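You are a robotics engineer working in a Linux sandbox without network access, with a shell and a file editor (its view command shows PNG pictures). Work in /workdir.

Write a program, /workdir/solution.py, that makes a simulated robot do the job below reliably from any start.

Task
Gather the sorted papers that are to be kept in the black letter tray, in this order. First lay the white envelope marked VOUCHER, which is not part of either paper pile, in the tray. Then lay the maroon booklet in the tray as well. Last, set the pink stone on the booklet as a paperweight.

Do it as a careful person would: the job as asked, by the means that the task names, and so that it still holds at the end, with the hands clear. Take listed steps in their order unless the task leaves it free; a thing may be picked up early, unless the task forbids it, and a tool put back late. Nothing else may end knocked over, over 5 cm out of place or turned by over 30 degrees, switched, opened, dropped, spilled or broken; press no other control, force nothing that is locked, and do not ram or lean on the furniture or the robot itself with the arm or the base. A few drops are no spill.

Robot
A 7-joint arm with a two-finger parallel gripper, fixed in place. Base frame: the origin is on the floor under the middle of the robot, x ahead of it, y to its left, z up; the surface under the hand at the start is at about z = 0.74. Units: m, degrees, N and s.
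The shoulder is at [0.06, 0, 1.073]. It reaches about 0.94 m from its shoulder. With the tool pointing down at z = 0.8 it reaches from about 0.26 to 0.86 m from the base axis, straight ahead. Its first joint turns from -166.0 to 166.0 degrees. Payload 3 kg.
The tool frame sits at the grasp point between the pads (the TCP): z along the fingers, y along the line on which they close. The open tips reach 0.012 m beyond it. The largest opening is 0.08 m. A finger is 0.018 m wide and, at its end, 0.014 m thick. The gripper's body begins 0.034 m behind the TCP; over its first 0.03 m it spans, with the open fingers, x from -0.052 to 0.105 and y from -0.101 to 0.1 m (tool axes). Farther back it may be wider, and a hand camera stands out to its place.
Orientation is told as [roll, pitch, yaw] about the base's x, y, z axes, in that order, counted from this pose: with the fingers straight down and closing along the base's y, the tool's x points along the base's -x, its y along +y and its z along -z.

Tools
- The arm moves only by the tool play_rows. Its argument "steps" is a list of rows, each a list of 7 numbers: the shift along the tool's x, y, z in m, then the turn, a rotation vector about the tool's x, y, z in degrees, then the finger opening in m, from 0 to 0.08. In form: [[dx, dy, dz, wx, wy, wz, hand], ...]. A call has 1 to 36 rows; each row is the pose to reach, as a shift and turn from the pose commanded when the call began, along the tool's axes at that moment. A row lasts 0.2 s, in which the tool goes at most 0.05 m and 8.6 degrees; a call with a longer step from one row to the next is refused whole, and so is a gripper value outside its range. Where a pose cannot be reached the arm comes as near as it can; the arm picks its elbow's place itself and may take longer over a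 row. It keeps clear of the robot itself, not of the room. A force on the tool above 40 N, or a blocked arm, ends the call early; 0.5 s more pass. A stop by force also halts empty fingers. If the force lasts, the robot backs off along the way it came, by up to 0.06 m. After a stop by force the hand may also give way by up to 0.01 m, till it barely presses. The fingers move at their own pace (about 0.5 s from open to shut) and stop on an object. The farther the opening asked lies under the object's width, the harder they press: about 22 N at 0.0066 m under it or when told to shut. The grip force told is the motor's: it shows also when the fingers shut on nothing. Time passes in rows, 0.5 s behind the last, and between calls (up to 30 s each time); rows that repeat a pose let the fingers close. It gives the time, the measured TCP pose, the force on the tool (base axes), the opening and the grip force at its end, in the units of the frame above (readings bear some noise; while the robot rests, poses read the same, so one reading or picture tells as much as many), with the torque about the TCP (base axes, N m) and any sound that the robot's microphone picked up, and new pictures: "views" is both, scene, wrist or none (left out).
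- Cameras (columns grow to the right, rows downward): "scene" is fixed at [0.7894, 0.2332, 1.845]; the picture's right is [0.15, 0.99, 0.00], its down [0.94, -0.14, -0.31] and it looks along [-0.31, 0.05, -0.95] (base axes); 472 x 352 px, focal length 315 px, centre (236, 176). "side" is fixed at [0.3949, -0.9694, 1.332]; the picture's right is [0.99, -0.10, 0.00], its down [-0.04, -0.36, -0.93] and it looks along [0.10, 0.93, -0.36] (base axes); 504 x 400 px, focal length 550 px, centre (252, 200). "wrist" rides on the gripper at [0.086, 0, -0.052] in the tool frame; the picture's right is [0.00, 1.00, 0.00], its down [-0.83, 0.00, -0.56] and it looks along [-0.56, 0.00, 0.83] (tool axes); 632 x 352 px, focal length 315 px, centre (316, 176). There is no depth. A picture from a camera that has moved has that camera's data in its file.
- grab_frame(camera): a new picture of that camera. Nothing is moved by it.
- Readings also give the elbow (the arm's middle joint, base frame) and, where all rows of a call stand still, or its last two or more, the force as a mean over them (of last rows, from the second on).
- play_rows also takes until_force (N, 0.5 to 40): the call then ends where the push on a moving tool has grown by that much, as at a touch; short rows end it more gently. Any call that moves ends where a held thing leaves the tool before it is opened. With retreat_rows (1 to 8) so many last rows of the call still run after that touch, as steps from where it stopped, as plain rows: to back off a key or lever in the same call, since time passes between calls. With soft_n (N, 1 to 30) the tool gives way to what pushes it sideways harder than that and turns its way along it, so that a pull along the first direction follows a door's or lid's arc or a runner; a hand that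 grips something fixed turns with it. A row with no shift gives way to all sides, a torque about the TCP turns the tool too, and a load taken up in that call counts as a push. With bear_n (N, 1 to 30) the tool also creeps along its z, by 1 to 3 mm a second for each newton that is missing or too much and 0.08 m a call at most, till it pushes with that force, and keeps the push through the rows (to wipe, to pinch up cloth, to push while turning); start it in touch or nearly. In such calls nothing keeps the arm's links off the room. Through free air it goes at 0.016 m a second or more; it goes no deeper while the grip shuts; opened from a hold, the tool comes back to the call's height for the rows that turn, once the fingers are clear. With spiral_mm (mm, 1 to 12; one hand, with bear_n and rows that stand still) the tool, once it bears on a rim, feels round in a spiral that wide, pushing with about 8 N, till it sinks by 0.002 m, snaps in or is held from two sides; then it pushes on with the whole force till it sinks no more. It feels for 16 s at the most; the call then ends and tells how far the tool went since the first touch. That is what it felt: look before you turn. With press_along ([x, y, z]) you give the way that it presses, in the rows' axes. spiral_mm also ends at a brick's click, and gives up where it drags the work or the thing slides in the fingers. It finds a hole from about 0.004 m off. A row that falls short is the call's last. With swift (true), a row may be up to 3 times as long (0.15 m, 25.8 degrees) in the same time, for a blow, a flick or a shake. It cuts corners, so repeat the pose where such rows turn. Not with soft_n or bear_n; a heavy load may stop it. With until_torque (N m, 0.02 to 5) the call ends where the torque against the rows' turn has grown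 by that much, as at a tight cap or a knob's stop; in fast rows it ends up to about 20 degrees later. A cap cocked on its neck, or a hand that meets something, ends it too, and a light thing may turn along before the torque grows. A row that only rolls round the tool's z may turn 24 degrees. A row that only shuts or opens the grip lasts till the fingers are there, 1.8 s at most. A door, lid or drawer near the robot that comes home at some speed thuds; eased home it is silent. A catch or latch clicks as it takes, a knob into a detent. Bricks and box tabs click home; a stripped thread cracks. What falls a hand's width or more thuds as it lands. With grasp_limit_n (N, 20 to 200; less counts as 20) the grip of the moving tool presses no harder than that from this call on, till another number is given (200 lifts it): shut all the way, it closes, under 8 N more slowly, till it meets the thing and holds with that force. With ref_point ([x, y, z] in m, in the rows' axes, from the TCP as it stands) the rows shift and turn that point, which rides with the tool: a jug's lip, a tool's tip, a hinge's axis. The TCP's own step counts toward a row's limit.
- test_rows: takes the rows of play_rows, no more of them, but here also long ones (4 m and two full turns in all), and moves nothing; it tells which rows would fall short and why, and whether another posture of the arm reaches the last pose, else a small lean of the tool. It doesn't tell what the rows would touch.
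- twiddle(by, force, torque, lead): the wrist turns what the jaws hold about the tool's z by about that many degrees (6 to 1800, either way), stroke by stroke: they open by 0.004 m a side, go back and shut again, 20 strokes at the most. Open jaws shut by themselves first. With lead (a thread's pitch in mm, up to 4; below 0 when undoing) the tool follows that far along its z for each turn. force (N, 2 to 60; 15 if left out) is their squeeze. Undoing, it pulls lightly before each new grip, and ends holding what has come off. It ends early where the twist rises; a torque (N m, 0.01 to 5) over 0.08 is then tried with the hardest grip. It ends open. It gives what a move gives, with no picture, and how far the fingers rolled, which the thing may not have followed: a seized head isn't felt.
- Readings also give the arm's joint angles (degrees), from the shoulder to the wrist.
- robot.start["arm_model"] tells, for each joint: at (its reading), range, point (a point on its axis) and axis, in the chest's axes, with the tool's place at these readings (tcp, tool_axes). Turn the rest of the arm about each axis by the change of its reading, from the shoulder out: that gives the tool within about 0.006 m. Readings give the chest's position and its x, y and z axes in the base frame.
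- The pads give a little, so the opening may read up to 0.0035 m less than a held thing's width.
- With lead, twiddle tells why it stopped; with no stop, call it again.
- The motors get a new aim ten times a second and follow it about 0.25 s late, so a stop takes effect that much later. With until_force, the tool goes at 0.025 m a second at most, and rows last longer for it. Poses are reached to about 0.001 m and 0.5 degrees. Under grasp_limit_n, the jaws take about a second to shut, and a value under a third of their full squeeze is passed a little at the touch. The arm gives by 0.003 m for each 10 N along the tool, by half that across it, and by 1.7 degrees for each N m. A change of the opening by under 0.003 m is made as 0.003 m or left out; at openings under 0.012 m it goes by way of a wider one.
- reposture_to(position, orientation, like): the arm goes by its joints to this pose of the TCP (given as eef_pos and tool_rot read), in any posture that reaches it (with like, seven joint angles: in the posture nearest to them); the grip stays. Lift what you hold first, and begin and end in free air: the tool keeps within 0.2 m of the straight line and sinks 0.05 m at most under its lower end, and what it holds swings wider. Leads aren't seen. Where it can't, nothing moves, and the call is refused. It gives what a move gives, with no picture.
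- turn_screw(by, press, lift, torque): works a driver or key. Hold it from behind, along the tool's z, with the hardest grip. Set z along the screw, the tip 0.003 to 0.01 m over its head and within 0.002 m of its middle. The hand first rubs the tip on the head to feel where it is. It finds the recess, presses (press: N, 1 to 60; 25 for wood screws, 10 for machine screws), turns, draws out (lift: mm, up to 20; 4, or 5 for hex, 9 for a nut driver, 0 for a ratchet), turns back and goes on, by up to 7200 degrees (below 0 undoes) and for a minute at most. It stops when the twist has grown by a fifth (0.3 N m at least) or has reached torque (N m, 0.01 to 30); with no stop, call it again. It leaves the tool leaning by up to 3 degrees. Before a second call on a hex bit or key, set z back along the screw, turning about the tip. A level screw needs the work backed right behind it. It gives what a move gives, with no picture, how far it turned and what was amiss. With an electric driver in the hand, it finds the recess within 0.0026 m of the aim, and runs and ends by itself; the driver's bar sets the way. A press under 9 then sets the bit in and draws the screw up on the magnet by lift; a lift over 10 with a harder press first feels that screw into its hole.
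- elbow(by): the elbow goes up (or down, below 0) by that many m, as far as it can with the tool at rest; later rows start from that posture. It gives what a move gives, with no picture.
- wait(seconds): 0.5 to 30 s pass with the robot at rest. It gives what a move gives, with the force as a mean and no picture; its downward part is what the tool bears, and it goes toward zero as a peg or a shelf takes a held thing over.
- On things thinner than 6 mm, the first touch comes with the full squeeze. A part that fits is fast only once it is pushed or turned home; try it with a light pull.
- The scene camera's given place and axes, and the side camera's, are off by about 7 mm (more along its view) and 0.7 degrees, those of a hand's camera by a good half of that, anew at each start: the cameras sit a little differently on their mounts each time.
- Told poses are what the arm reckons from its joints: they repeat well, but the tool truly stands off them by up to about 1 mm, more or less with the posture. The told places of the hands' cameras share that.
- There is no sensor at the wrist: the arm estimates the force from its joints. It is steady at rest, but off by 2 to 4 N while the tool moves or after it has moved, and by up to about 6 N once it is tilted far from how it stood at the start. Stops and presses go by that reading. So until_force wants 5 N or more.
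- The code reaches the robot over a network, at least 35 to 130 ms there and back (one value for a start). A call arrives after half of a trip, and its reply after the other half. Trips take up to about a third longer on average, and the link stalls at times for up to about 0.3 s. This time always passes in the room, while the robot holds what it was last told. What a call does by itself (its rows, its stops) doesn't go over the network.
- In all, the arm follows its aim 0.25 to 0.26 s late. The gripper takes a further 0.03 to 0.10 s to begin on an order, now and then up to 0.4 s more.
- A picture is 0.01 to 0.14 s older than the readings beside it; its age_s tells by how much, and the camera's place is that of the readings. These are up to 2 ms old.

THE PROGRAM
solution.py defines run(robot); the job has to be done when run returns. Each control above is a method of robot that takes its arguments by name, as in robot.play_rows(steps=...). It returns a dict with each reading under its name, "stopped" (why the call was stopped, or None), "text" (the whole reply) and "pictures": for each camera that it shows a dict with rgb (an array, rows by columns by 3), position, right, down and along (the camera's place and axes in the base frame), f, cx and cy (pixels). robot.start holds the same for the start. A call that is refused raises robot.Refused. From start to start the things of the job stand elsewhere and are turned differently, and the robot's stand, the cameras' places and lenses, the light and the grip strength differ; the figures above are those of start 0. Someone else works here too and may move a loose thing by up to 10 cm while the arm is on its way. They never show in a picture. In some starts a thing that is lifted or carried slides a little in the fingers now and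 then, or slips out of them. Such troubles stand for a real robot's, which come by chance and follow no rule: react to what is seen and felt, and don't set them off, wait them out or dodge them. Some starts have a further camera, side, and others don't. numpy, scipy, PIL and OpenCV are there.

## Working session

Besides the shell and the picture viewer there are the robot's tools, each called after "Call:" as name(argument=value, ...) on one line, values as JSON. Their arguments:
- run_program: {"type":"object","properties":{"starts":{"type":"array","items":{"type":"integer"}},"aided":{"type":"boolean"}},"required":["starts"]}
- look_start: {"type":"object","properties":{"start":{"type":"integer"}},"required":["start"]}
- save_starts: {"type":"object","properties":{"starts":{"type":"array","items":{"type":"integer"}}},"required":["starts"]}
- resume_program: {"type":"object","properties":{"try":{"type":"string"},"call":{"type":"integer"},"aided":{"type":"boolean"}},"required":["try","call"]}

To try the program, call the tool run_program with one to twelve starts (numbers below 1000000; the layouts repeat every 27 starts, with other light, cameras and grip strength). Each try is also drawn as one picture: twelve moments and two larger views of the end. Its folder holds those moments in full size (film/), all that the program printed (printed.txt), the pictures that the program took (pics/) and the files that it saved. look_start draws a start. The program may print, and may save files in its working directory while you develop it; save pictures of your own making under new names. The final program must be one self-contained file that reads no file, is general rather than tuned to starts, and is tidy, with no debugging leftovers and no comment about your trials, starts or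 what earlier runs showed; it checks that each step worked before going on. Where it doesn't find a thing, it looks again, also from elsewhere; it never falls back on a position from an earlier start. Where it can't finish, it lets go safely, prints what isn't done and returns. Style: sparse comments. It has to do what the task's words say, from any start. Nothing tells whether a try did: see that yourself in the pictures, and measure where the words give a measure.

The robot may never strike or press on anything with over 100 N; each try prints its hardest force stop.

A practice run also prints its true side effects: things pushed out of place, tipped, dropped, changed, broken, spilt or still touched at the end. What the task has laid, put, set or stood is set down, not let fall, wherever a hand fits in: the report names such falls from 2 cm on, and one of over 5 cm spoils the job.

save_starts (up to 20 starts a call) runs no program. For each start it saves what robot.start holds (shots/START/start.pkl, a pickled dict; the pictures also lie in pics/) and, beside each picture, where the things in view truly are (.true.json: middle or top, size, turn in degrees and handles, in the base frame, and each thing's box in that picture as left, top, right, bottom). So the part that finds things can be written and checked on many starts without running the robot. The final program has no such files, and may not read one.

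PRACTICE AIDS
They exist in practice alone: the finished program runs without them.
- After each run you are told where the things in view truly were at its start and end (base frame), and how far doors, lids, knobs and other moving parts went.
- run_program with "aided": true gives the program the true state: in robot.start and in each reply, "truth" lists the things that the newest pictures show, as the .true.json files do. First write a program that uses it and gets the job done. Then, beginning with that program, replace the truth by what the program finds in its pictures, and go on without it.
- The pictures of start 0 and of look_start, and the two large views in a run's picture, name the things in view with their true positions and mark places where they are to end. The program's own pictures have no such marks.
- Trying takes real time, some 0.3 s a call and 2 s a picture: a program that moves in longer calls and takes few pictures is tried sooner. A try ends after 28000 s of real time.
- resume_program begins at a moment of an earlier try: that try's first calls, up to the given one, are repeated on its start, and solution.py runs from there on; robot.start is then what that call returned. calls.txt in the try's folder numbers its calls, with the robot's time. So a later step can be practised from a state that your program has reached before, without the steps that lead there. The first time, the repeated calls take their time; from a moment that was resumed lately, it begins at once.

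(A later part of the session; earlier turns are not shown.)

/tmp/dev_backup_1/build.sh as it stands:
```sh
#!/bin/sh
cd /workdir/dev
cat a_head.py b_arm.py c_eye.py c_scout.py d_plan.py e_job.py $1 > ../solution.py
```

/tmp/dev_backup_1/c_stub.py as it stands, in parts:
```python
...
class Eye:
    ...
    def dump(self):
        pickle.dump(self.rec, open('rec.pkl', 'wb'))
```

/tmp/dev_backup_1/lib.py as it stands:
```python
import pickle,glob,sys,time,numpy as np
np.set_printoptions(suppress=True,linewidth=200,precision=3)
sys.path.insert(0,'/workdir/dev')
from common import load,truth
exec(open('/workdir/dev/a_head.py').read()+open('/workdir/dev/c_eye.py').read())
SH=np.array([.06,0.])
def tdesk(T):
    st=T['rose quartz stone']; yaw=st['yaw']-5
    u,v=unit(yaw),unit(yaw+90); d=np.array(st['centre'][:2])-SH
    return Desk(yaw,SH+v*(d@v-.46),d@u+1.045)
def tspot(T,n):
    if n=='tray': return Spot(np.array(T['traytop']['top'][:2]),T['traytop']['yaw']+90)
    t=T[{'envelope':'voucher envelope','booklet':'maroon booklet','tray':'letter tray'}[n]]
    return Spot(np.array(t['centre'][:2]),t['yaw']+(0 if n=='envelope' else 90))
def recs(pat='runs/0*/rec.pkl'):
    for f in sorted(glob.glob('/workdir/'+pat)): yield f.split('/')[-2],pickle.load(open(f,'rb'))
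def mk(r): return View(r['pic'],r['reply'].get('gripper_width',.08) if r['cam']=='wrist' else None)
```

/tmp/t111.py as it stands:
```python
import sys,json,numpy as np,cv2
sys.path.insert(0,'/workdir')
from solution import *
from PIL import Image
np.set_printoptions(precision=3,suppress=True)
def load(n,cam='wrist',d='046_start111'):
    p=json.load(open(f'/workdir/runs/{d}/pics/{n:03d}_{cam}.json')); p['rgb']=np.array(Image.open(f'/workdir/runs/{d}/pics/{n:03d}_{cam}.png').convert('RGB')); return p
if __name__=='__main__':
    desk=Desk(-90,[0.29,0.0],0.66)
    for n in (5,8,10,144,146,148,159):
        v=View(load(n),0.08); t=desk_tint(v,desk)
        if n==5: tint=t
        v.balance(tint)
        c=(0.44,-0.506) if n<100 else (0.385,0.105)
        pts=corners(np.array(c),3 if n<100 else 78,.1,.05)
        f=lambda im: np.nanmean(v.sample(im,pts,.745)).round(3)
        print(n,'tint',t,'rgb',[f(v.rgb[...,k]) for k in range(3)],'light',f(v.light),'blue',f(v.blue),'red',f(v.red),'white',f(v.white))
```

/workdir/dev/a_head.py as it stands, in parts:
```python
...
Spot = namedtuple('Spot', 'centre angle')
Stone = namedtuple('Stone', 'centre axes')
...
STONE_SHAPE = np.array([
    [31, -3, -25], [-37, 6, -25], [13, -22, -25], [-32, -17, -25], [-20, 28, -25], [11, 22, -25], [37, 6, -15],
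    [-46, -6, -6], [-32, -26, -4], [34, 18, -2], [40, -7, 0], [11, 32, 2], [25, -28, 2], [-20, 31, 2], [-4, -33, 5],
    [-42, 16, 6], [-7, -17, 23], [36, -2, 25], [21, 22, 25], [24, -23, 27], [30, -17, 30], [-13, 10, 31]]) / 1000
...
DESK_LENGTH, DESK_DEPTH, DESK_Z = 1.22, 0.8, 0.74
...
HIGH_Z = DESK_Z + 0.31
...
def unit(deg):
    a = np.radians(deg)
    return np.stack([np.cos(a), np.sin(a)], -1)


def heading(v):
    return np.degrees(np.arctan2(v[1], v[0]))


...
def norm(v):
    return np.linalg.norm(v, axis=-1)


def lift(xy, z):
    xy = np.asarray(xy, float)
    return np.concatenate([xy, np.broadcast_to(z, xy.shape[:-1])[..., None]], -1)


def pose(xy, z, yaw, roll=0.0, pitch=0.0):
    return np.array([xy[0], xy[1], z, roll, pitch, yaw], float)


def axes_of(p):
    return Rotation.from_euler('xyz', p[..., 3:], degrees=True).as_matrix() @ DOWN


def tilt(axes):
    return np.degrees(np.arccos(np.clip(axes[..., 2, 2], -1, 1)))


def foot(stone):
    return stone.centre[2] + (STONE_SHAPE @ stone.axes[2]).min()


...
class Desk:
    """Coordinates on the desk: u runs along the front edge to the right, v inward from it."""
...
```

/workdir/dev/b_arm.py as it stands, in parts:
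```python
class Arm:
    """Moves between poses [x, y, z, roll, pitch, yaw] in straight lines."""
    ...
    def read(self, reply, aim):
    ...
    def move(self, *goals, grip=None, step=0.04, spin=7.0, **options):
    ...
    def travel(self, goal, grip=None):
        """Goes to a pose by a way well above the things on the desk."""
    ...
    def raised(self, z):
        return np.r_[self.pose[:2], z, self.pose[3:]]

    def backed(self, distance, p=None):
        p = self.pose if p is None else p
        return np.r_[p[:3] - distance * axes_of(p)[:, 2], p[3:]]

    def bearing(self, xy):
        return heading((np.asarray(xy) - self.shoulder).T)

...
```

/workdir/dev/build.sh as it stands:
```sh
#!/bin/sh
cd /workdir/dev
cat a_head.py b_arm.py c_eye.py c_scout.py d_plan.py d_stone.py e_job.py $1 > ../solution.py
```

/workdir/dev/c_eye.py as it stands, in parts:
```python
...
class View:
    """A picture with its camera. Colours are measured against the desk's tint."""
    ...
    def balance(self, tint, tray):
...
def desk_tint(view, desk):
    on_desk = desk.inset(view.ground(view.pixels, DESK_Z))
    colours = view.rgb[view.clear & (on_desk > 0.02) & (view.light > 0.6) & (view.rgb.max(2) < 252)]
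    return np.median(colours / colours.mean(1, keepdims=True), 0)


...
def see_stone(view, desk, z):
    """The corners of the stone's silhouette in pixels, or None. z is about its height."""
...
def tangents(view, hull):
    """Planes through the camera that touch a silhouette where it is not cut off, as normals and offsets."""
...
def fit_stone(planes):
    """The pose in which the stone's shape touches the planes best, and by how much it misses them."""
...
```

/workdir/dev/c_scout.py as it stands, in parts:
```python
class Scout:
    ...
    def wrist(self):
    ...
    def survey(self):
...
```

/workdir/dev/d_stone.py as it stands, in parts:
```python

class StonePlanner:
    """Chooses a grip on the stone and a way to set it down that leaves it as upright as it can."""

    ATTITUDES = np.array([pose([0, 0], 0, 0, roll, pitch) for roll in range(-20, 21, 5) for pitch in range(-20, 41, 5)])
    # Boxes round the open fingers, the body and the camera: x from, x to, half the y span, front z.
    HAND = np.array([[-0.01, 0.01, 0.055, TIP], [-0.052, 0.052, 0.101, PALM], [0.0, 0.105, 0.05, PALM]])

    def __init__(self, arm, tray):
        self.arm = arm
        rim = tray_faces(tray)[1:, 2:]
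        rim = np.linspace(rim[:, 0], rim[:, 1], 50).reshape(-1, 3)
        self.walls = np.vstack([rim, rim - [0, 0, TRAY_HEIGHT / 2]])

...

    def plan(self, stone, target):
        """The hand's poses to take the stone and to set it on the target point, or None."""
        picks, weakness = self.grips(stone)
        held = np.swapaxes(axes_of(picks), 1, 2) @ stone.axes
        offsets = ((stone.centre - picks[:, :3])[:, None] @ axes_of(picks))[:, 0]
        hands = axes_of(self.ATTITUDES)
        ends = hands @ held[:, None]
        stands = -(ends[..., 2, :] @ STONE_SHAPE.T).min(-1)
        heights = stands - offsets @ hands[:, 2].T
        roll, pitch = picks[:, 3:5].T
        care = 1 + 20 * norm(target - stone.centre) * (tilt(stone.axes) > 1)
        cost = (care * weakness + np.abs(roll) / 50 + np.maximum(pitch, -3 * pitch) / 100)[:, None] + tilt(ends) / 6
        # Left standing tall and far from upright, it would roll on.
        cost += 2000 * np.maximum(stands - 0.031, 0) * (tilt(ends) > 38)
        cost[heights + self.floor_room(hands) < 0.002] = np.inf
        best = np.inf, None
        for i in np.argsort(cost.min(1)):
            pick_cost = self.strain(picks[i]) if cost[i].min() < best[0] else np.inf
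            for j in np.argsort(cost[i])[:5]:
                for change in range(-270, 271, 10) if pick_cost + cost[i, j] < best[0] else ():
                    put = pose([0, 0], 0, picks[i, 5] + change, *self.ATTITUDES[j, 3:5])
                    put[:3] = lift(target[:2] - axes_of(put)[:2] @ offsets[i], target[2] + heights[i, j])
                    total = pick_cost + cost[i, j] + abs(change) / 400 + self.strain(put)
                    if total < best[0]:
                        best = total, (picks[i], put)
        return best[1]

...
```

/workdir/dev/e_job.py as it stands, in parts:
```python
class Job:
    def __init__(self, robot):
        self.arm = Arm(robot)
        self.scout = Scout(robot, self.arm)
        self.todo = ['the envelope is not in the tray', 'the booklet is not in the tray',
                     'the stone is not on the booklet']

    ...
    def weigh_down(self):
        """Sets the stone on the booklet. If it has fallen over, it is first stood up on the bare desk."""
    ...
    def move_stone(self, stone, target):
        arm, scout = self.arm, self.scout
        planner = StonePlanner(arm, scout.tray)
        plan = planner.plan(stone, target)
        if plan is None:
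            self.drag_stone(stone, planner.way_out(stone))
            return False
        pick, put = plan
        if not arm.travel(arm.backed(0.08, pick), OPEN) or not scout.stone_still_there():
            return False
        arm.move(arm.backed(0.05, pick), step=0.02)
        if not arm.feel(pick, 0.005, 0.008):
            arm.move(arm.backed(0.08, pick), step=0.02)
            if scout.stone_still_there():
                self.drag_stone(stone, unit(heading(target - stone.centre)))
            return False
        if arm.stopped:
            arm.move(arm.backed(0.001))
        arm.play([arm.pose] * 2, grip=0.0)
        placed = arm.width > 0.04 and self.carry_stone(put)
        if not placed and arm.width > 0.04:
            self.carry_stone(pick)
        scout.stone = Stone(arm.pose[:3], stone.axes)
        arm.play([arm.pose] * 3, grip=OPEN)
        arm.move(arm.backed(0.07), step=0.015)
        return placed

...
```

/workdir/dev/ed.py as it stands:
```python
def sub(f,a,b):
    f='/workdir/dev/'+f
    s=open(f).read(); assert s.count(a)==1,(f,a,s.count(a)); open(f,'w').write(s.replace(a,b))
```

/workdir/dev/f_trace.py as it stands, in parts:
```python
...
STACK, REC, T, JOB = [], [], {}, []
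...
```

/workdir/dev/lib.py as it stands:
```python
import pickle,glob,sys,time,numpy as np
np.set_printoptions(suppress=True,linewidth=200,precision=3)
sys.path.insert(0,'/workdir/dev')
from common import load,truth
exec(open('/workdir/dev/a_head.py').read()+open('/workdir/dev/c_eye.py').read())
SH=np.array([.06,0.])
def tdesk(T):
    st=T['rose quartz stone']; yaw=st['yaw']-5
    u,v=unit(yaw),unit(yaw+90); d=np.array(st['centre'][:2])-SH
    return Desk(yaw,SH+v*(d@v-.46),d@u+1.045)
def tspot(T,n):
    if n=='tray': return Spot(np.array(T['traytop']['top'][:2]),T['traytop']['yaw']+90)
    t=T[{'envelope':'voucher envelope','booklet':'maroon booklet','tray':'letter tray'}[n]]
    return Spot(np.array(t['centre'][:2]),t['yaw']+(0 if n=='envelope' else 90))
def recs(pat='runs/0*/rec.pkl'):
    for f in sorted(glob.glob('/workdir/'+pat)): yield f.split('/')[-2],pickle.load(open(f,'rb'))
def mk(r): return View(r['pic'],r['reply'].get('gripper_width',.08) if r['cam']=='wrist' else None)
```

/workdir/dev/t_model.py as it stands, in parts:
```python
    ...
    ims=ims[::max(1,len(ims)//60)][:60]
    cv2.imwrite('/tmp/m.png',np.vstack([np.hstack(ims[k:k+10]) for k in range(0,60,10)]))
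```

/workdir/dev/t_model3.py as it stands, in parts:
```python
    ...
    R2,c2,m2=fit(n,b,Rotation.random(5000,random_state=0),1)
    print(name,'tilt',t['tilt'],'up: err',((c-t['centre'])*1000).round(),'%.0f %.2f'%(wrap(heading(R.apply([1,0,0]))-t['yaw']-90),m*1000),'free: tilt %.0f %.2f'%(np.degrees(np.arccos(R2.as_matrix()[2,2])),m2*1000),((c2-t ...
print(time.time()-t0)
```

```bash
cd /workdir/dev; ./build.sh; cd /tmp; cat > t112.py <<'E'
from t111 import *
import glob
D='046_start112'
ns=[int(x.split('/')[-1][:3]) for x in sorted(glob.glob(f'/workdir/runs/{D}/pics/*wrist.png'))]
desk=Desk(-90,[0.24,0.0],0.66)
tint=desk_tint(View(load(5,d=D),0.08),desk)
prev=None; ims=[]; FITS=[]
for n in ns:
    if n<140: continue
    p=load(n,d=D); v=View(p,0.08); v.balance(tint,None)
    if v.position[2]>1.15: prev=None; continue
    h=see_stone(v,desk,DESK_Z+0.04)
    down=p['along'][2]<-0.995
    if h is None: prev=None; continue
    c=h.mean(0); im=p['rgb'][:,:,::-1].copy(); cv2.polylines(im,[h],True,(0,255,0)); im=cv2.resize(cv2.getRectSubPix(im,(220,220),tuple(map(float,c))),(105,105),interpolation=cv2.INTER_AREA)
    cv2.putText(im,str(n),(2,12),0,.4,(0,0,255))
    if down and prev is not None and norm(prev[0].position-v.position)>0.05:
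        st,miss=fit_stone(np.vstack([tangents(*prev),tangents(v,h)])); FITS.append((n,st))
        print(n,st.centre,'tilt %.0f'%tilt(st.axes),'up',st.axes[2],'foot %.3f'%foot(st),'miss %.1f'%(miss*1000)); prev=None; ims.append(im)
    elif down: prev=(v,h)
    else: ims.append(im)
while len(ims)%12: ims.append(ims[0]*0)
cv2.imwrite('/tmp/m.png',np.vstack([np.hstack(ims[k:k+12]) for k in range(0,len(ims),12)]))
import pickle; pickle.dump([(n,tuple(s)) for n,s in FITS],open('/tmp/fits.pkl','wb'))
E
python3 t112.py
```

```text
192 [0.698 0.31  0.801] tilt 0 up [0. 0. 1.] foot 0.776 miss 0.6
213 [0.657 0.204 0.773] tilt 80 up [-0.084  0.981  0.174] foot 0.742 miss 0.6
241 [0.637 0.162 0.768] tilt 136 up [ 0.541  0.438 -0.718] foot 0.740 miss 0.8
264 [0.64  0.161 0.77 ] tilt 150 up [ 0.397  0.301 -0.867] foot 0.741 miss 0.8
288 [ 0.448 -0.354  0.767] tilt 131 up [ 0.584  0.486 -0.65 ] foot 0.739 miss 0.7
310 [ 0.444 -0.358  0.769] tilt 129 up [ 0.603  0.483 -0.635] foot 0.740 miss 0.7
333 [ 0.447 -0.359  0.768] tilt 132 up [ 0.585  0.461 -0.667] foot 0.740 miss 0.6
355 [ 0.451 -0.36   0.769] tilt 130 up [ 0.618  0.452 -0.644] foot 0.740 miss 0.7
379 [ 0.447 -0.36   0.768] tilt 132 up [ 0.578  0.461 -0.673] foot 0.740 miss 0.8
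403 [ 0.446 -0.358  0.769] tilt 129 up [ 0.617  0.474 -0.628] foot 0.740 miss 0.7
426 [ 0.446 -0.36   0.771] tilt 127 up [ 0.642  0.479 -0.599] foot 0.740 miss 0.7
448 [ 0.447 -0.36   0.769] tilt 131 up [ 0.617  0.445 -0.649] foot 0.740 miss 0.7
466 [ 0.452 -0.35   0.769] tilt 156 up [ 0.287  0.294 -0.911] foot 0.740 miss 1.0
487 [0.405 0.03  0.781] tilt 153 up [ 0.264  0.369 -0.891] foot 0.753 miss 0.7
```

View /tmp/m.png

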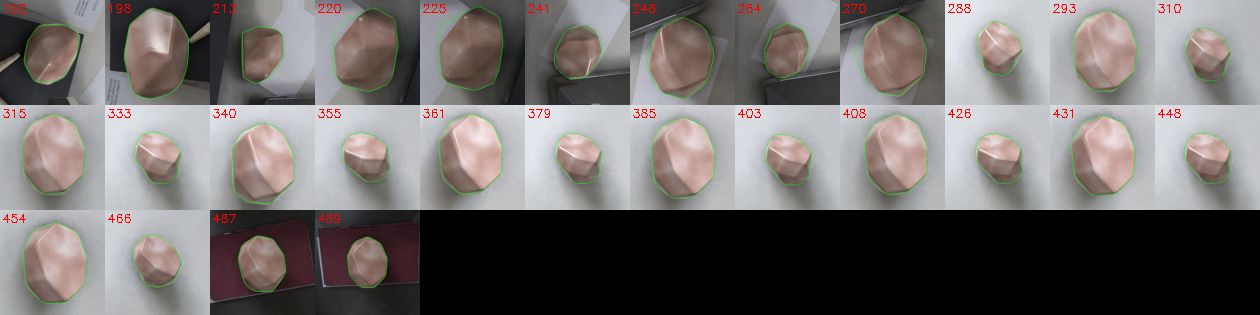

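```bash
cd /tmp; cat > t112b.py <<'E'
from t111 import *
import pickle
from scipy.spatial import ConvexHull
class R: start=pickle.load(open('/workdir/runs/047_start112/rec.pkl','rb'))[0]['reply']
arm=Arm(R); arm.desk=Desk(-90,[0.24,0.0],0.66); tray=Spot(np.array([.445,.044]),9.)
pl=StonePlanner(arm,tray)
if __name__=='__main__':
  for n,s in pickle.load(open('fits.pkl','rb'))[1:9]:
    st=Stone(*s); pick,put=pl.plan(st,np.array([.447,-.36,.74]))
    end=axes_of(put)@axes_of(pick).T@st.axes
    print(n,'tilt %.0f'%tilt(st.axes),pick[3:],put[3:],'end tilt %.0f'%tilt(end),end[2],'stands %.3f'%-(STONE_SHAPE@end[2]).min(),'width %.3f'%np.ptp(STONE_SHAPE@st.axes.T@axes_of(pick)[:,1]))
  H=ConvexHull(STONE_SHAPE); seen=[]
  for eq,sx in zip(H.equations,H.simplices):
    p=-eq[:3]*eq[3]; T=STONE_SHAPE[sx]; w=np.linalg.lstsq(np.vstack([T.T,np.ones(3)]),np.r_[p,1],rcond=None)[0]
    if w.min()>-0.03: print('rest up',-eq[:3],'tilt %.0f'%np.degrees(np.arccos(-eq[2])),'h %.4f'%-eq[3],'w %.2f'%w.min())
E
python3 t112b.py; cat /workdir/dev/t_right.py; sed -n '266,284p' /workdir/runs/046_start112/calls.txt | awk '{printf "%s %s %s; ",$1,$2,$4}'
```

```text
213 tilt 80 [-10.     15.      7.873] [-20.      0.    -12.127] end tilt 69 [0.165 0.921 0.353] stands 0.031 width 0.057
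241 tilt 136 [ -5.     20.    -13.313] [-15.     15.    -13.313] end tilt 126 [ 0.583  0.564 -0.585] stands 0.031 width 0.061
264 tilt 150 [ 5.    30.    -4.465] [-10.     10.     -4.465] end tilt 126 [ 0.671  0.456 -0.585] stands 0.031 width 0.060
288 tilt 131 [ 5.   10.    6.58] [-20.    20.     6.58] end tilt 118 [ 0.334  0.817 -0.47 ] stands 0.031 width 0.063
310 tilt 129 [ 5.    10.    14.937] [-20.     20.     14.937] end tilt 117 [ 0.352  0.815 -0.461] stands 0.031 width 0.063
333 tilt 132 [10.    20.    30.123] [-20.     30.     30.123] end tilt 116 [ 0.344  0.831 -0.437] stands 0.031 width 0.064
355 tilt 130 [ 5.    5.   39.36] [-20.    15.    19.36] end tilt 118 [ 0.377  0.8   -0.466] stands 0.031 width 0.063
379 tilt 132 [10.    20.    33.142] [-20.     30.     33.142] end tilt 116 [ 0.335  0.831 -0.444] stands 0.031 width 0.064
rest up [-0.455 -0.835  0.309] tilt 72 h 0.0311 w 0.14
rest up [-0.532 -0.836 -0.132] tilt 98 h 0.0329 w 0.14
rest up [ 0.029 -0.912 -0.409] tilt 114 h 0.0297 w 0.03
rest up [ 0.168 -0.779 -0.604] tilt 127 h 0.0287 w 0.27
rest up [-0.119 -0.153 -0.981] tilt 169 h 0.0304 w 0.15
rest up [0.102 0.914 0.393] tilt 67 h 0.0286 w 0.18
rest up [0.839 0.182 0.513] tilt 59 h 0.0428 w 0.16
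rest up [-0.179 -0.923  0.342] tilt 70 h 0.0308 w 0.18
rest up [ 0.032 -0.993  0.11 ] tilt 84 h 0.0312 w 0.19
rest up [ 0.753 -0.582  0.309] tilt 72 h 0.0391 w 0.01
rest up [ 0.572 -0.815  0.091] tilt 85 h 0.0365 w 0.04
rest up [ 0.621  0.346 -0.703] tilt 135 h 0.0264 w 0.21
rest up [-0.136  0.953  0.272] tilt 74 h 0.0295 w 0.02
rest up [-0.815  0.574 -0.08 ] tilt 95 h 0.0366 w 0.06
rest up [-0.656  0.621  0.429] tilt 65 h 0.0329 w 0.21
rest up [-0.805 -0.503 -0.313] tilt 108 h 0.0358 w 0.08
rest up [-0.965 -0.24  -0.106] tilt 96 h 0.0369 w 0.20
rest up [-0.544 -0.435  0.718] tilt 44 h 0.0335 w 0.10
rest up [0.783 0.572 0.245] tilt 76 h 0.0409 w 0.00
rest up [ 0.368  0.724 -0.583] tilt 126 h 0.0283 w 0.13
rest up [ 0.225  0.747 -0.626] tilt 129 h 0.0287 w -0.01
rest up [-0.187  0.962 -0.2  ] tilt 102 h 0.0320 w 0.10
rest up [ 0.181  0.316 -0.931] tilt 159 h 0.0281 w 0.13
rest up [0. 0. 1.] tilt 0 h 0.0250 w 0.05
from lib import *
exec(open('b_arm.py').read()+open('d_stone.py').read())
from scipy.spatial import ConvexHull
arm=Arm.__new__(Arm); arm.shoulder=SH; arm.shoulder_z=1.073; arm.desk=None
H=ConvexHull(STONE_SHAPE); Nf=H.equations[:,:3]; hf=-H.equations[:,3]
def settle(A):
    d=-A[2].copy()
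    for k in range(3000):
        v=STONE_SHAPE[(STONE_SHAPE@d).argmax()]; d-=0.1*(v-d*(v@d)); d/=norm(d)
    f=(Nf@d).argmax()
    return Rotation.align_vectors([[0,0,-1]],[A@Nf[f]])[0].as_matrix()@A,f
P=StonePlanner(arm,Spot(np.array([.33,.35]),140.))
def at(xy,z,A): return Stone(lift(xy,z-(STONE_SHAPE@A[2]).min()),A)
for xy,yaw in (([.312,.817],50),([.312,.746],50),([.383,.746],50),([.347,.782],50),([.698,.307],5),([.749,.407],5),([.35,.711],50),([.312,.746],230),([.312,.746],120)):
    t0=time.time(); r=P.plan(at(xy,.775,Rotation.from_euler('z',yaw,degrees=True).as_matrix()),np.array([.30,.31,.75])); print(r,round(time.time()-t0,1))
seen={}
for A in Rotation.random(150,random_state=2).as_matrix():
    A,f=settle(A); k=round(tilt(A)); seen.setdefault(k,[A,0]); seen[k][1]+=1
for k,(A,n) in sorted(seen.items()):
    out=[]
    for it in range(6):
        if tilt(A)<10: break
        s=at([.55,0.0],.74,A); t0=time.time(); r=P.plan(s,np.array([.55,0,.74]))
        if r is None: out.append('none'); break
        B=axes_of(r[1])@axes_of(r[0]).T@A; A,f=settle(B); w=np.ptp(STONE_SHAPE@s.axes.T@axes_of(r[0])[:,1])
        out.append(f'{r[0][3:5]}{r[1][3:5]} w{w*1000:.0f} {tilt(B):.0f}->{tilt(A):.0f} ({time.time()-t0:.1f}s)')
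    print(k,n,' | '.join(out))
266 431.0 grab_frame; 267 434.0 play_rows; 268 434.0 grab_frame; 269 435.2 play_rows; 270 435.2 grab_frame; 271 438.6 play_rows; 272 438.6 grab_frame; 273 442.4 play_rows; 274 443.3 play_rows; 275 443.3 grab_frame; 276 444.5 play_rows; 277 447.3 play_rows; 278 448.4 play_rows; 279 449.5 play_rows; 280 451.2 play_rows; 281 453.1 play_rows; 282 454.4 play_rows; 283 456.0 play_rows; 284 457.1 play_rows; 
```

```bash
cd /workdir/dev; cp d_stone.py d_stone_old.txt; python3 - <<'E'
from ed import sub
sub('d_stone.py', '''class StonePlanner:
''', '''class Settling:
    """For each way up in which the stone may be let go: the tilt at which it comes to rest, and how far it sinks."""

    STEP = 3

    def __init__(self):
        slope, way = np.meshgrid(np.arange(0, 181, self.STEP), np.arange(0, 360, self.STEP), indexing='ij')
        up = lift(unit(way) * unit(slope)[..., 1:], unit(slope)[..., 0])
        high = -(up @ STONE_SHAPE.T).min(-1)
        for _ in range(300):
            up += 0.4 * STONE_SHAPE[(up @ STONE_SHAPE.T).argmin(-1)]
            up /= norm(up)[..., None]
        rest = np.degrees(np.arccos(up[..., 2].clip(-1, 1))).round(-1)
        self.tilt = ndimage.maximum_filter(rest, 3, mode=('nearest', 'wrap'))
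        self.sink = high + (up @ STONE_SHAPE.T).min(-1)

    def cost(self, axes):
        cell = (np.round(tilt(axes) / self.STEP).astype(int),
                np.round(heading(axes[..., 2, :].T).T / self.STEP).astype(int) % self.tilt.shape[1])
        # With far to sink it would roll on, unless it lands on its flat base.
        rolling = 2000 * np.maximum(self.sink[cell] - 0.002, 0) * (self.tilt[cell] > 0)
        return (tilt(axes) + self.tilt[cell]) / 8 + rolling


class StonePlanner:
''')
sub('d_stone.py', '''        cost = (care * weakness + np.abs(roll) / 50 + np.maximum(pitch, -3 * pitch) / 100)[:, None] + tilt(ends) / 6
        # Left standing tall and far from upright, it would roll on.
        cost += 2000 * np.maximum(stands - 0.031, 0) * (tilt(ends) > 38)
''', '''        cost = care * weakness + np.abs(roll) / 50 + np.maximum(pitch, -3 * pitch) / 100
        cost = cost[:, None] + self.SETTLING.cost(ends)
''')
sub('d_stone.py', '''for roll in range(-20, 21, 5) for pitch in range(-20, 41, 5)])
''', '''for roll in range(-25, 26, 5) for pitch in range(-20, 41, 5)])
    SETTLING = Settling()
''')
E
./build.sh; cat > /tmp/t_r2.py <<'E'
from t112b import *
import time
from multiprocessing import Pool
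def settle(A,rng,noise):
    A=Rotation.from_rotvec(rng.normal(0,np.radians(noise),3)).as_matrix()@A
    u=A[2].copy()
    for k in range(2500): u+=0.1*STONE_SHAPE[(STONE_SHAPE@u).argmin()]; u/=norm(u)
    if u[2]>0.99: u=np.array([0,0,1.])
    return Rotation.align_vectors([[0,0,1]],[A@u])[0].as_matrix()@A
def one(seed):
    rng=np.random.default_rng(seed); A=settle(Rotation.random(random_state=seed).as_matrix(),rng,0); out=[f'{tilt(A):.0f}']; n=0
    while tilt(A)>1 and n<8:
        s=Stone(lift([.447,-.36],.74-(STONE_SHAPE@A[2]).min()),A); r=pl.plan(s,np.array([.447,-.36,.74]))
        if r is None: out.append('none'); break
        B=axes_of(r[1])@axes_of(r[0]).T@A; A=settle(B,rng,3); n+=1; out.append(f'({tilt(B):.0f}/{-1000*(STONE_SHAPE@B[2]).min():.0f}){tilt(A):.0f}')
    return n,' '.join(out)
t0=time.time(); S=Settling(); print('table s',time.time()-t0)
with Pool(4) as p: res=p.map(one,range(60))
print(np.bincount([r[0] for r in res]), time.time()-t0)
for r in sorted(set(res),reverse=True)[:14]: print(*r)
E
cd /tmp; OMP_NUM_THREADS=1 OPENBLAS_NUM_THREADS=1 python3 t_r2.py
```

```text
table s 0.11940526962280273
[12 29 18  1] 8.12961745262146
3 159 (102/39)102 (59/35)65 (5/27)0
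2 169 (99/39)96 (28/37)0
2 169 (97/39)96 (28/37)0
2 159 (103/39)94 (23/35)0
2 159 (103/39)102 (37/37)0
2 135 (66/45)59 (2/26)0
2 135 (66/45)59 (1/26)0
2 135 (66/44)59 (1/26)0
2 127 (76/41)72 (4/27)0
2 127 (73/40)72 (4/27)0
2 127 (70/40)72 (3/27)0
2 126 (75/41)67 (18/33)0
2 126 (74/41)67 (26/38)0
2 126 (74/41)67 (26/37)0
```

```bash
cd /workdir/dev; for w in 4000 8000; do sed -i -E "s/rolling = [0-9]+ \*/rolling = $w */" d_stone.py; ./build.sh; (cd /tmp; OMP_NUM_THREADS=1 OPENBLAS_NUM_THREADS=1 python3 t_r2.py | head -13); done
```

```text
table s 0.12162041664123535
[12 29 18  1] 8.602877140045166
3 159 (102/39)102 (59/35)65 (5/27)0
2 169 (99/39)96 (28/37)0
2 169 (97/39)96 (28/37)0
2 159 (103/39)94 (23/35)0
2 159 (103/39)102 (37/37)0
2 135 (66/45)59 (2/26)0
2 135 (66/45)59 (1/26)0
2 135 (66/44)59 (1/26)0
2 127 (81/38)85 (31/38)0
2 127 (73/40)72 (4/27)0
2 127 (70/40)72 (3/27)0
table s 0.1200723648071289
[12 29 18  1] 8.572625637054443
3 159 (102/39)102 (59/35)65 (5/27)0
2 169 (99/39)96 (28/37)0
2 169 (97/39)96 (28/37)0
2 159 (103/39)94 (23/35)0
2 159 (103/39)102 (37/37)0
2 135 (66/45)59 (2/26)0
2 135 (66/45)59 (1/26)0
2 135 (66/44)59 (1/26)0
2 127 (81/38)85 (31/38)0
2 127 (73/40)72 (4/27)0
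2 127 (70/40)72 (3/27)0
```

```bash
cd /workdir/dev; python3 - <<'E'
import re
from ed import sub
s=open('d_stone.py').read()
a=s.index('class Settling:'); b=s.index('class StonePlanner:')
s=s[:a]+'''class Settling:
    """Rates each way up in which the stone may be let go, by how near to upright it then comes to rest."""

    STEP = 3

    def __init__(self):
        slope, way = np.meshgrid(np.arange(0, 181, self.STEP), np.arange(0, 360, self.STEP), indexing='ij')
        up = lift(unit(way) * unit(slope)[..., 1:], unit(slope)[..., 0])
        high = -(up @ STONE_SHAPE.T).min(-1)
        for _ in range(300):
            up += 0.4 * STONE_SHAPE[(up @ STONE_SHAPE.T).argmin(-1)]
            up /= norm(up)[..., None]
        rest = np.degrees(np.arccos(up[..., 2].clip(-1, 1))).round(-1)
        rest = ndimage.maximum_filter(rest, 3, mode=('nearest', 'wrap'))
        sink = high + (up @ STONE_SHAPE.T).min(-1)
        # Standing tall or with far to sink, it would roll on, unless it lands on its flat base.
        rolling = 2000 * np.maximum(sink - 0.002, 0) + 1000 * np.maximum(high - 0.033, 0)
        self.table = rest / 8 + rolling * (rest > 0)

    def cost(self, axes):
        cell = np.round(np.array([tilt(axes), heading(axes[..., 2, :].T).T]) / self.STEP).astype(int)
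        return tilt(axes) / 6 + self.table[cell[0], cell[1]]


'''+s[b:]
open('d_stone.py','w').write(s)
E
./build.sh; (cd /tmp; OMP_NUM_THREADS=1 OPENBLAS_NUM_THREADS=1 python3 t_r2.py | head -16)
cat > x_right.py <<'E'

def do(self):
    JOB.append(self)
    self.arm.travel(pose(self.arm.pose[:2], HIGH_Z, self.arm.bearing(self.arm.pose[:2])))
    self.scout.survey(); self.weigh_down(); self.arm.move(self.arm.raised(HIGH_Z))
Job.do = do
E
./build.sh "f_trace.py x_right.py"; grep -n "grab_frame" ../runs/046_start112/calls.txt | awk '$1+0>284 && $1+0<310 {printf "%s ", $1}'
```

```text
table s 0.12738394737243652
[12 29 14  5] 7.454940319061279
3 169 (109/31)114 (72/32)70 (19/35)0
3 159 (123/31)126 (87/32)74 (18/34)0
3 159 (119/32)126 (93/32)74 (17/34)0
3 159 (119/31)126 (94/32)74 (18/34)0
2 135 (75/41)67 (24/37)0
2 135 (75/41)67 (23/36)0
2 135 (75/41)67 (17/34)0
2 135 (75/41)67 (16/33)0
2 127 (90/33)84 (30/39)0
2 127 (85/34)84 (30/39)0
2 127 (85/34)84 (25/37)0
2 126 (87/32)74 (21/36)0
2 126 (86/32)74 (28/36)0
2 126 (83/31)74 (17/34)0
288:288 290:290 292:292 295:295 298:298 309:309 
```

```bash
cd /workdir/dev; python3 - <<'E'
from ed import sub
sub('d_stone.py', "        rest = ndimage.maximum_filter(rest, 3, mode=('nearest', 'wrap'))\n", "")
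sub('d_stone.py', "        self.table = rest / 8 + rolling * (rest > 0)\n", "        self.table = ndimage.maximum_filter(rest / 8 + rolling * (rest > 0), 3, mode=('nearest', 'wrap'))\n")
E
./build.sh; (cd /tmp; OMP_NUM_THREADS=1 OPENBLAS_NUM_THREADS=1 python3 t_r2.py | head -12); ./build.sh "f_trace.py x_right.py"
```

```text
table s 0.12409424781799316
[12 30 12  6] 8.587511777877808
3 169 (109/31)114 (73/32)70 (19/34)0
3 169 (109/31)114 (72/32)70 (19/34)0
3 159 (125/29)126 (93/32)74 (18/34)0
3 159 (125/29)126 (93/32)74 (17/34)0
3 159 (125/28)126 (82/31)74 (18/35)0
3 127 (90/32)114 (73/32)72 (11/31)0
2 135 (66/45)59 (2/26)0
2 135 (66/45)59 (1/26)0
2 135 (66/44)59 (1/26)0
2 127 (90/32)84 (29/39)0
```

Call:
resume_program(try="046_start112", call=288, aided=true)

```text
start 112: the program ran to its end; ended at 740 s after 164 calls; force stops 0; side effects: none; picture: runs/048_start112/film.png
truly, at the start (base frame, m): voucher envelope middle [0.367, -0.534, 0.741], turned 81.0 degrees; letter tray top [0.445, 0.044, 0.744], turned 99.0 degrees; maroon booklet middle [0.31, -0.305, 0.742], turned -153.0 degrees; rose quartz stone middle [0.698, 0.307, 0.803], turned -85.0 degrees; letter tray middle [0.445, 0.044, 0.773], turned 99.0 degrees; note sheet middle [0.678, 0.137, 0.74], its own corners [[0.63, 0.213, 0.74], [0.589, 0.122, 0.74], [0.726, 0.06, 0.74], [0.767, 0.152, 0.74]], 100% lying open; navy box lid middle [0.626, 0.366, 0.759], turned -92.0 degrees; stapled clinic bill middle [0.865, -0.057, 0.742], turned 76.0 degrees; dried starfish middle [0.634, 0.394, 0.783], turned -42.0 degrees; water bill envelope middle [0.896, -0.045, 0.761], turned 1.0 degrees; folded receipt middle [0.898, -0.039, 0.762], turned 0.0 degrees; stapled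 lease middle [0.883, -0.053, 0.743], turned 90.0 degrees
truly, at the end (base frame, m): voucher envelope middle [0.403, 0.038, 0.745], turned -81.0 degrees; letter tray top [0.444, 0.045, 0.744], turned 99.0 degrees; maroon booklet middle [0.393, 0.039, 0.747], turned 9.0 degrees; rose quartz stone middle [0.391, 0.032, 0.778], turned 16.0 degrees; letter tray middle [0.444, 0.045, 0.772], turned 99.0 degrees; note sheet middle [0.678, 0.136, 0.74], its own corners [[0.631, 0.213, 0.74], [0.589, 0.123, 0.74], [0.724, 0.059, 0.74], [0.767, 0.15, 0.74]], 100% lying open
truly, parts that move: button of the front black pen slides from 0 (shut) to 6 (open) mm: -0 at the start, -0 to -0 on the way, -0 at the end; button of the rear black pen slides from 0 (shut) to 6 (open) mm: -0 at the start, -0 to -0 on the way, -0 at the end; top pages of the notebook turns from 0 (shut) to 178 (open) degrees: -0 at the start, -0 to -0 on the way, -0 at the end; near louvred closet door turns from 0 (shut) to 75 (open) degrees: 0 at the start, 0 to 0 on the way, 0 at the end
```

```bash
cd /workdir; grep "find_stone\|plan\|carry_stone\|STOP\|drag" runs/048_start112/log.txt | sed 's/  */ /g; s/q \[.*//' | cut -c1-130
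```

```text
 find_stone -> [0.354 0.2 ] foot 0.740 tilt 132 err [-2.2 -0. 1.4] -4 pics 3 #27
 plan [ 0.442 -0.356 0.772 -15. 40. -137.686] [ 0.426 -0.374 0.778 25. -10. -47.686]
 carry_stone [ 0.426 -0.374 0.778 25. -10. -47.686] -> True w 0.0708 
 find_stone -> [0.369 0.182] foot 0.740 tilt 110 err [-2.9 1.4 4.7] 7 pics 2 #49
 plan [ 0.426 -0.366 0.781 -25. -20. -113.228] [ 0.424 -0.374 0.778 20. 40. -113.228]
 find_stone -> [0.369 0.182] foot 0.740 tilt 111 err [-3. 1.2 4.5] 8 pics 2 #63
 plan [ 0.432 -0.369 0.783 -25. 25. -71.246] [ 0.427 -0.374 0.782 25. 0. -71.246]
 carry_stone [ 0.427 -0.374 0.782 25. 0. -71.246] -> True w 0.058 
 find_stone -> [0.394 0.204] foot 0.740 tilt 84 err [-3.7 1.2 1.4] 5 pics 2 #83
 plan [ 0.446 -0.391 0.776 20. 30. 75.503] [ 0.424 -0.373 0.779 -25. -20. 75.503]
 carry_stone [ 0.424 -0.373 0.779 -25. -20. 75.503] -> True w 0.0637 
 find_stone -> [0.365 0.182] foot 0.740 tilt 0 err [-2.9 1. 0. ] 0 pics 2 #106
 plan [ 0.426 -0.364 0.769 15. 5. 112.062] [ 0.391 0.038 0.779 15. 5. 112.062]
 STOP #115 stopped in row 5: the held thing left the tool; the commanded pose is now the measured one
 carry_stone [ 0.391 0.038 0.779 15. 5. 112.062] -> False w 0.0 
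 find_stone -> [0.372 0.168] foot 0.740 tilt 0 err [-2.7 0.3 0. ] 0 pics 2 #123
 plan [ 0.412 -0.37 0.769 15. 5. 113.446] [ 0.39 0.038 0.779 15. 5. 113.446]
 STOP #132 stopped in row 4: the held thing left the tool; the commanded pose is now the measured one
 carry_stone [ 0.39 0.038 0.779 15. 5. 113.446] -> False w 0.0 
 find_stone -> [0.382 0.153] foot 0.740 tilt 0 err [-3.3 0.9 0. ] 0 pics 2 #140
 plan [ 0.396 -0.381 0.769 15. 5. 111.364] [ 0.391 0.038 0.779 15. 5. 111.364]
 carry_stone [ 0.391 0.038 0.779 15. 5. 111.364] -> True w 0.0623 
 find_stone -> [-0.034 0.145] foot 0.744 tilt 0 err [-2.5 -0.2 -6.3] 0 pics 2 #161
```

```bash
cd /workdir; grep -A4 "113.228" runs/048_start112/log.txt | sed 's/  */ /g' | cut -c1-150; python3 - <<'E'
import pickle,cv2
rec=pickle.load(open('runs/048_start112/rec.pkl','rb'))
for r in rec:
    if 49<r['n']<60: print(r['n'],r['tag'],r['reply']['eef_pos'],r['reply']['tool_rot'],r['reply']['joint angles'])
E
sed -n '/def move_stone/,/def carry_stone/p' dev/e_job.py | head -14
```

```text
 plan [ 0.426 -0.366 0.781 -25. -20. -113.228] [ 0.424 -0.374 0.778 20. 40. -113.228]
 stone_still_there -> False #55
 move_stone [0.369 0.182] foot 0.740 tilt 110 -> False w 0.08 q [-38. 29. 4. 111. -27. 65. 101.] #55
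 find_tray -> [-0.047 0.202] -80 err [-0.2 3. ] 1.0 pics 1 #59
 find_stone -> [0.369 0.182] foot 0.740 tilt 111 err [-3. 1.2 4.5] 8 pics 2 #63
51 find [0.4012, 0.038, 0.9501] [-0.1, 19.9, 6.4] [-14.3, -13.9, 20.9, 150.1, 5.0, 63.0, -4.3]
55 stone_still_there [0.4668, -0.3568, 0.8492] [-25.0, -20.0, -113.2] [-38.1, 29.2, 3.9, 111.3, -27.3, 65.0, 100.7]
59 find_tray [0.4228, 0.0453, 1.1396] [0.1, 19.9, 7.1] [-10.9, -22.2, 15.5, 128.2, 4.4, 93.2, -5.1]
    def move_stone(self, stone, target):
        arm, scout = self.arm, self.scout
        planner = StonePlanner(arm, scout.tray)
        plan = planner.plan(stone, target)
        if plan is None:
            self.drag_stone(stone, planner.way_out(stone))
            return False
        pick, put = plan
        if not arm.travel(arm.backed(0.08, pick), OPEN) or not scout.stone_still_there():
            return False
        arm.move(arm.backed(0.05, pick), step=0.02)
        if not arm.feel(pick, 0.005, 0.008):
            arm.move(arm.backed(0.08, pick), step=0.02)
            if scout.stone_still_there():
```

```bash
cd /workdir/dev; python3 - <<'E'
from ed import sub
sub('d_stone.py', "def plan(self, stone, target):", "def plan(self, stone, target, shunned):")
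sub('d_stone.py', "        cost = cost[:, None] + self.SETTLING.cost(ends)\n", "        cost += sum(norm(picks[:, 3:] - pick[3:]) < 12 for pick in shunned) / 2\n        cost = cost[:, None] + self.SETTLING.cost(ends)\n")
sub('e_job.py', "planner.plan(stone, target)", "planner.plan(stone, target, self.failed_approaches)")
sub('e_job.py', """        pick, put = plan
""", """        pick, put = plan
        self.failed_approaches.append(pick)
""")
sub('e_job.py', """        if arm.stopped:
            arm.move(arm.backed(0.001))
""", """        self.failed_approaches.clear()
        if arm.stopped:
            arm.move(arm.backed(0.001))
""")
sub('e_job.py', """        self.todo = [""", """        self.failed_approaches = []
        self.todo = [""")
E
./build.sh; cd /tmp; cat > t_up.py <<'E'
from t112b import *
import time
def at(xy,z,A): return Stone(lift(xy,z-(STONE_SHAPE@A[2]).min()),A)
P=StonePlanner(arm,Spot(np.array([.33,.35]),140.)); arm.desk=None
for xy,yaw in (([.312,.817],50),([.312,.746],50),([.383,.746],50),([.347,.782],50),([.698,.307],5),([.749,.407],5),([.277,.782],50)):
    s=at(xy,.775,Rotation.from_euler('z',yaw,degrees=True).as_matrix()); t0=time.time()
    r=P.plan(s,np.array([.30,.31,.75]),[]); r2=P.plan(s,np.array([.30,.31,.75]),[r[0]])
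    print(r[0][3:],r[1][3:],'| shunned:',r2[0][3:],round(time.time()-t0,1))
E
python3 t_up.py; cat /workdir/dev/t_plan.py | sed -n 1,45p | cut -c1-170
```

```text
[  0.     35.    229.849] [ 0.    35.    79.849] | shunned: [ 10.     40.    235.849] 1.1
[-10.      0.    231.326] [-10.      0.    231.326] | shunned: [  0.     15.    231.326] 1.6
[  0.     25.    229.579] [ 0.    25.    69.579] | shunned: [ 10.     35.    232.579] 2.1
[  0.     30.    229.838] [ 0.    30.    79.838] | shunned: [ 10.     40.    232.838] 1.5
[  0.      0.    182.686] [  0.      0.    232.686] | shunned: [ 0.    10.     5.686] 0.9
[  0.     20.    184.561] [ 0.    20.    64.561] | shunned: [  0.     35.    184.561] 1.1
[  0.     25.    231.482] [ 0.    25.    71.482] | shunned: [  5.     40.    231.482] 2.0
from lib import *
import sys,multiprocessing as mp,collections
exec(open('b_arm.py').read()+open('d_plan.py').read()+open('e_job.py').read())
def layout(seed,push):
    R=np.random.default_rng(seed)
    yaw,end,front=[(-45,R.choice([.65,.7,.75]),R.choice([.25,.3])),(-90,R.choice([.64,.69,.74]),R.choice([.18,.23]))][int(R.random()<.25)]
    d=Desk(yaw,SH+front*unit(yaw+90),end)
    def ok(S):
        C=[corners(*S[0],TRAY_LENGTH,TRAY_WIDTH),outline(ENVELOPE,*S[1]),outline(BOOKLET,*S[2])]
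        return (min(gap(C[i],C[j]) for i,j in((0,1),(0,2),(1,2)))>0.012 and all(d.uv(c)[:,1].max()<.43 for c in C) and all(d.inset(c).min()>-.06 for c in C)
            and all(d.inset(s.centre)>.035 for s in S) and all(norm(s.centre-SH)<.86 for s in S))
    while True:
        S=[Spot(d.at([end+R.uniform(*u),R.uniform(*v)]),R.uniform(0,360)) for u,v in(((-.8,-.59),(.12,.25)),((-.34,-.04),(.06,.25)),((-.49,-.29),(.07,.27)))]
        if ok(S): break
    while push:
        k=R.integers(3); S2=list(S); S2[k]=Spot(S[k].centre+R.uniform(.05,.1)*unit(R.uniform(0,360)),S[k].angle)
        if ok(S2): return d,S2
    return d,S
class Sc:
    def find(s,p): return s.spots[p]
    def find_tray(s): return s.tray
    def in_tray(s,pts): return beyond(pts,s.tray,TRAY_LENGTH,TRAY_WIDTH).max()<0
class J(Job):
    def stroke(s,planner,paper,goal,turn=0.):
        spot=s.scout.spots[paper]; twist=np.clip(turn*(1.65 if paper is ENVELOPE else 1.07),-60,60)
        press=planner.press(paper,spot,goal,bool(turn),twist)
        if press is None: raise GiveUp(f'{paper.name} out of reach')
        s.n+=1; s.log.append((paper.name[0],s.scout.desk.uv(goal).round(2).tolist(),round(turn),press.grip))
        s.scout.spots[paper]=Spot(spot.centre+(goal-spot.centre)*(.9 if paper is ENVELOPE else .98)+s.R.normal(0,.003 if turn else .001,2),spot.angle+twist*(.6 if paper i
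    def take(s,p,spot): return .01
    def deliver(s,p,depth): s.scout.spots[p]=Spot(s.scout.tray.centre,s.scout.tray.angle)
def one(a):
    d,S=layout(*a); j=J.__new__(J); j.n=0; j.log=[]; j.R=np.random.default_rng(0)
    arm=j.arm=Arm.__new__(Arm); arm.shoulder=SH; arm.shoulder_z=1.073; arm.desk=d; arm.pose=np.zeros(6)
    s=j.scout=Sc(); s.desk=d; s.tray=S[0]; s.spots={ENVELOPE:S[1],BOOKLET:S[2]}
    try: j.file(ENVELOPE); j.file(BOOKLET); r='ok'
    except GiveUp as e: r=str(e)
    return r,j.n,a,(round(d.yaw),d.end,round(norm(d.origin-SH),2),[(d.uv(x.centre).round(2).tolist(),round(wrap(x.angle-d.yaw))) for x in S]),j.log
if __name__=='__main__':
  for push in (0,1):
    res=mp.Pool().map(one,[(k,push) for k in range(int(sys.argv[1]))])
    print(collections.Counter(r[0] for r in res),np.percentile([r[1] for r in res],[50,90,100]))
    for r in [r for r in res if r[0]!='ok'][:14]: print(' ',*r[:4],r[4][-2:])
```

```bash
cd /workdir/dev; sed -i 's/planner.press(paper,spot,/planner.press(spot,/' t_plan.py; OMP_NUM_THREADS=1 OPENBLAS_NUM_THREADS=1 timeout 550 python3 t_plan.py 100 | cut -c1-200; ./build.sh f_trace.py
```

```text
Counter({'ok': 100}) [ 8. 10. 11.]
Counter({'ok': 100}) [ 8. 10. 11.]
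```

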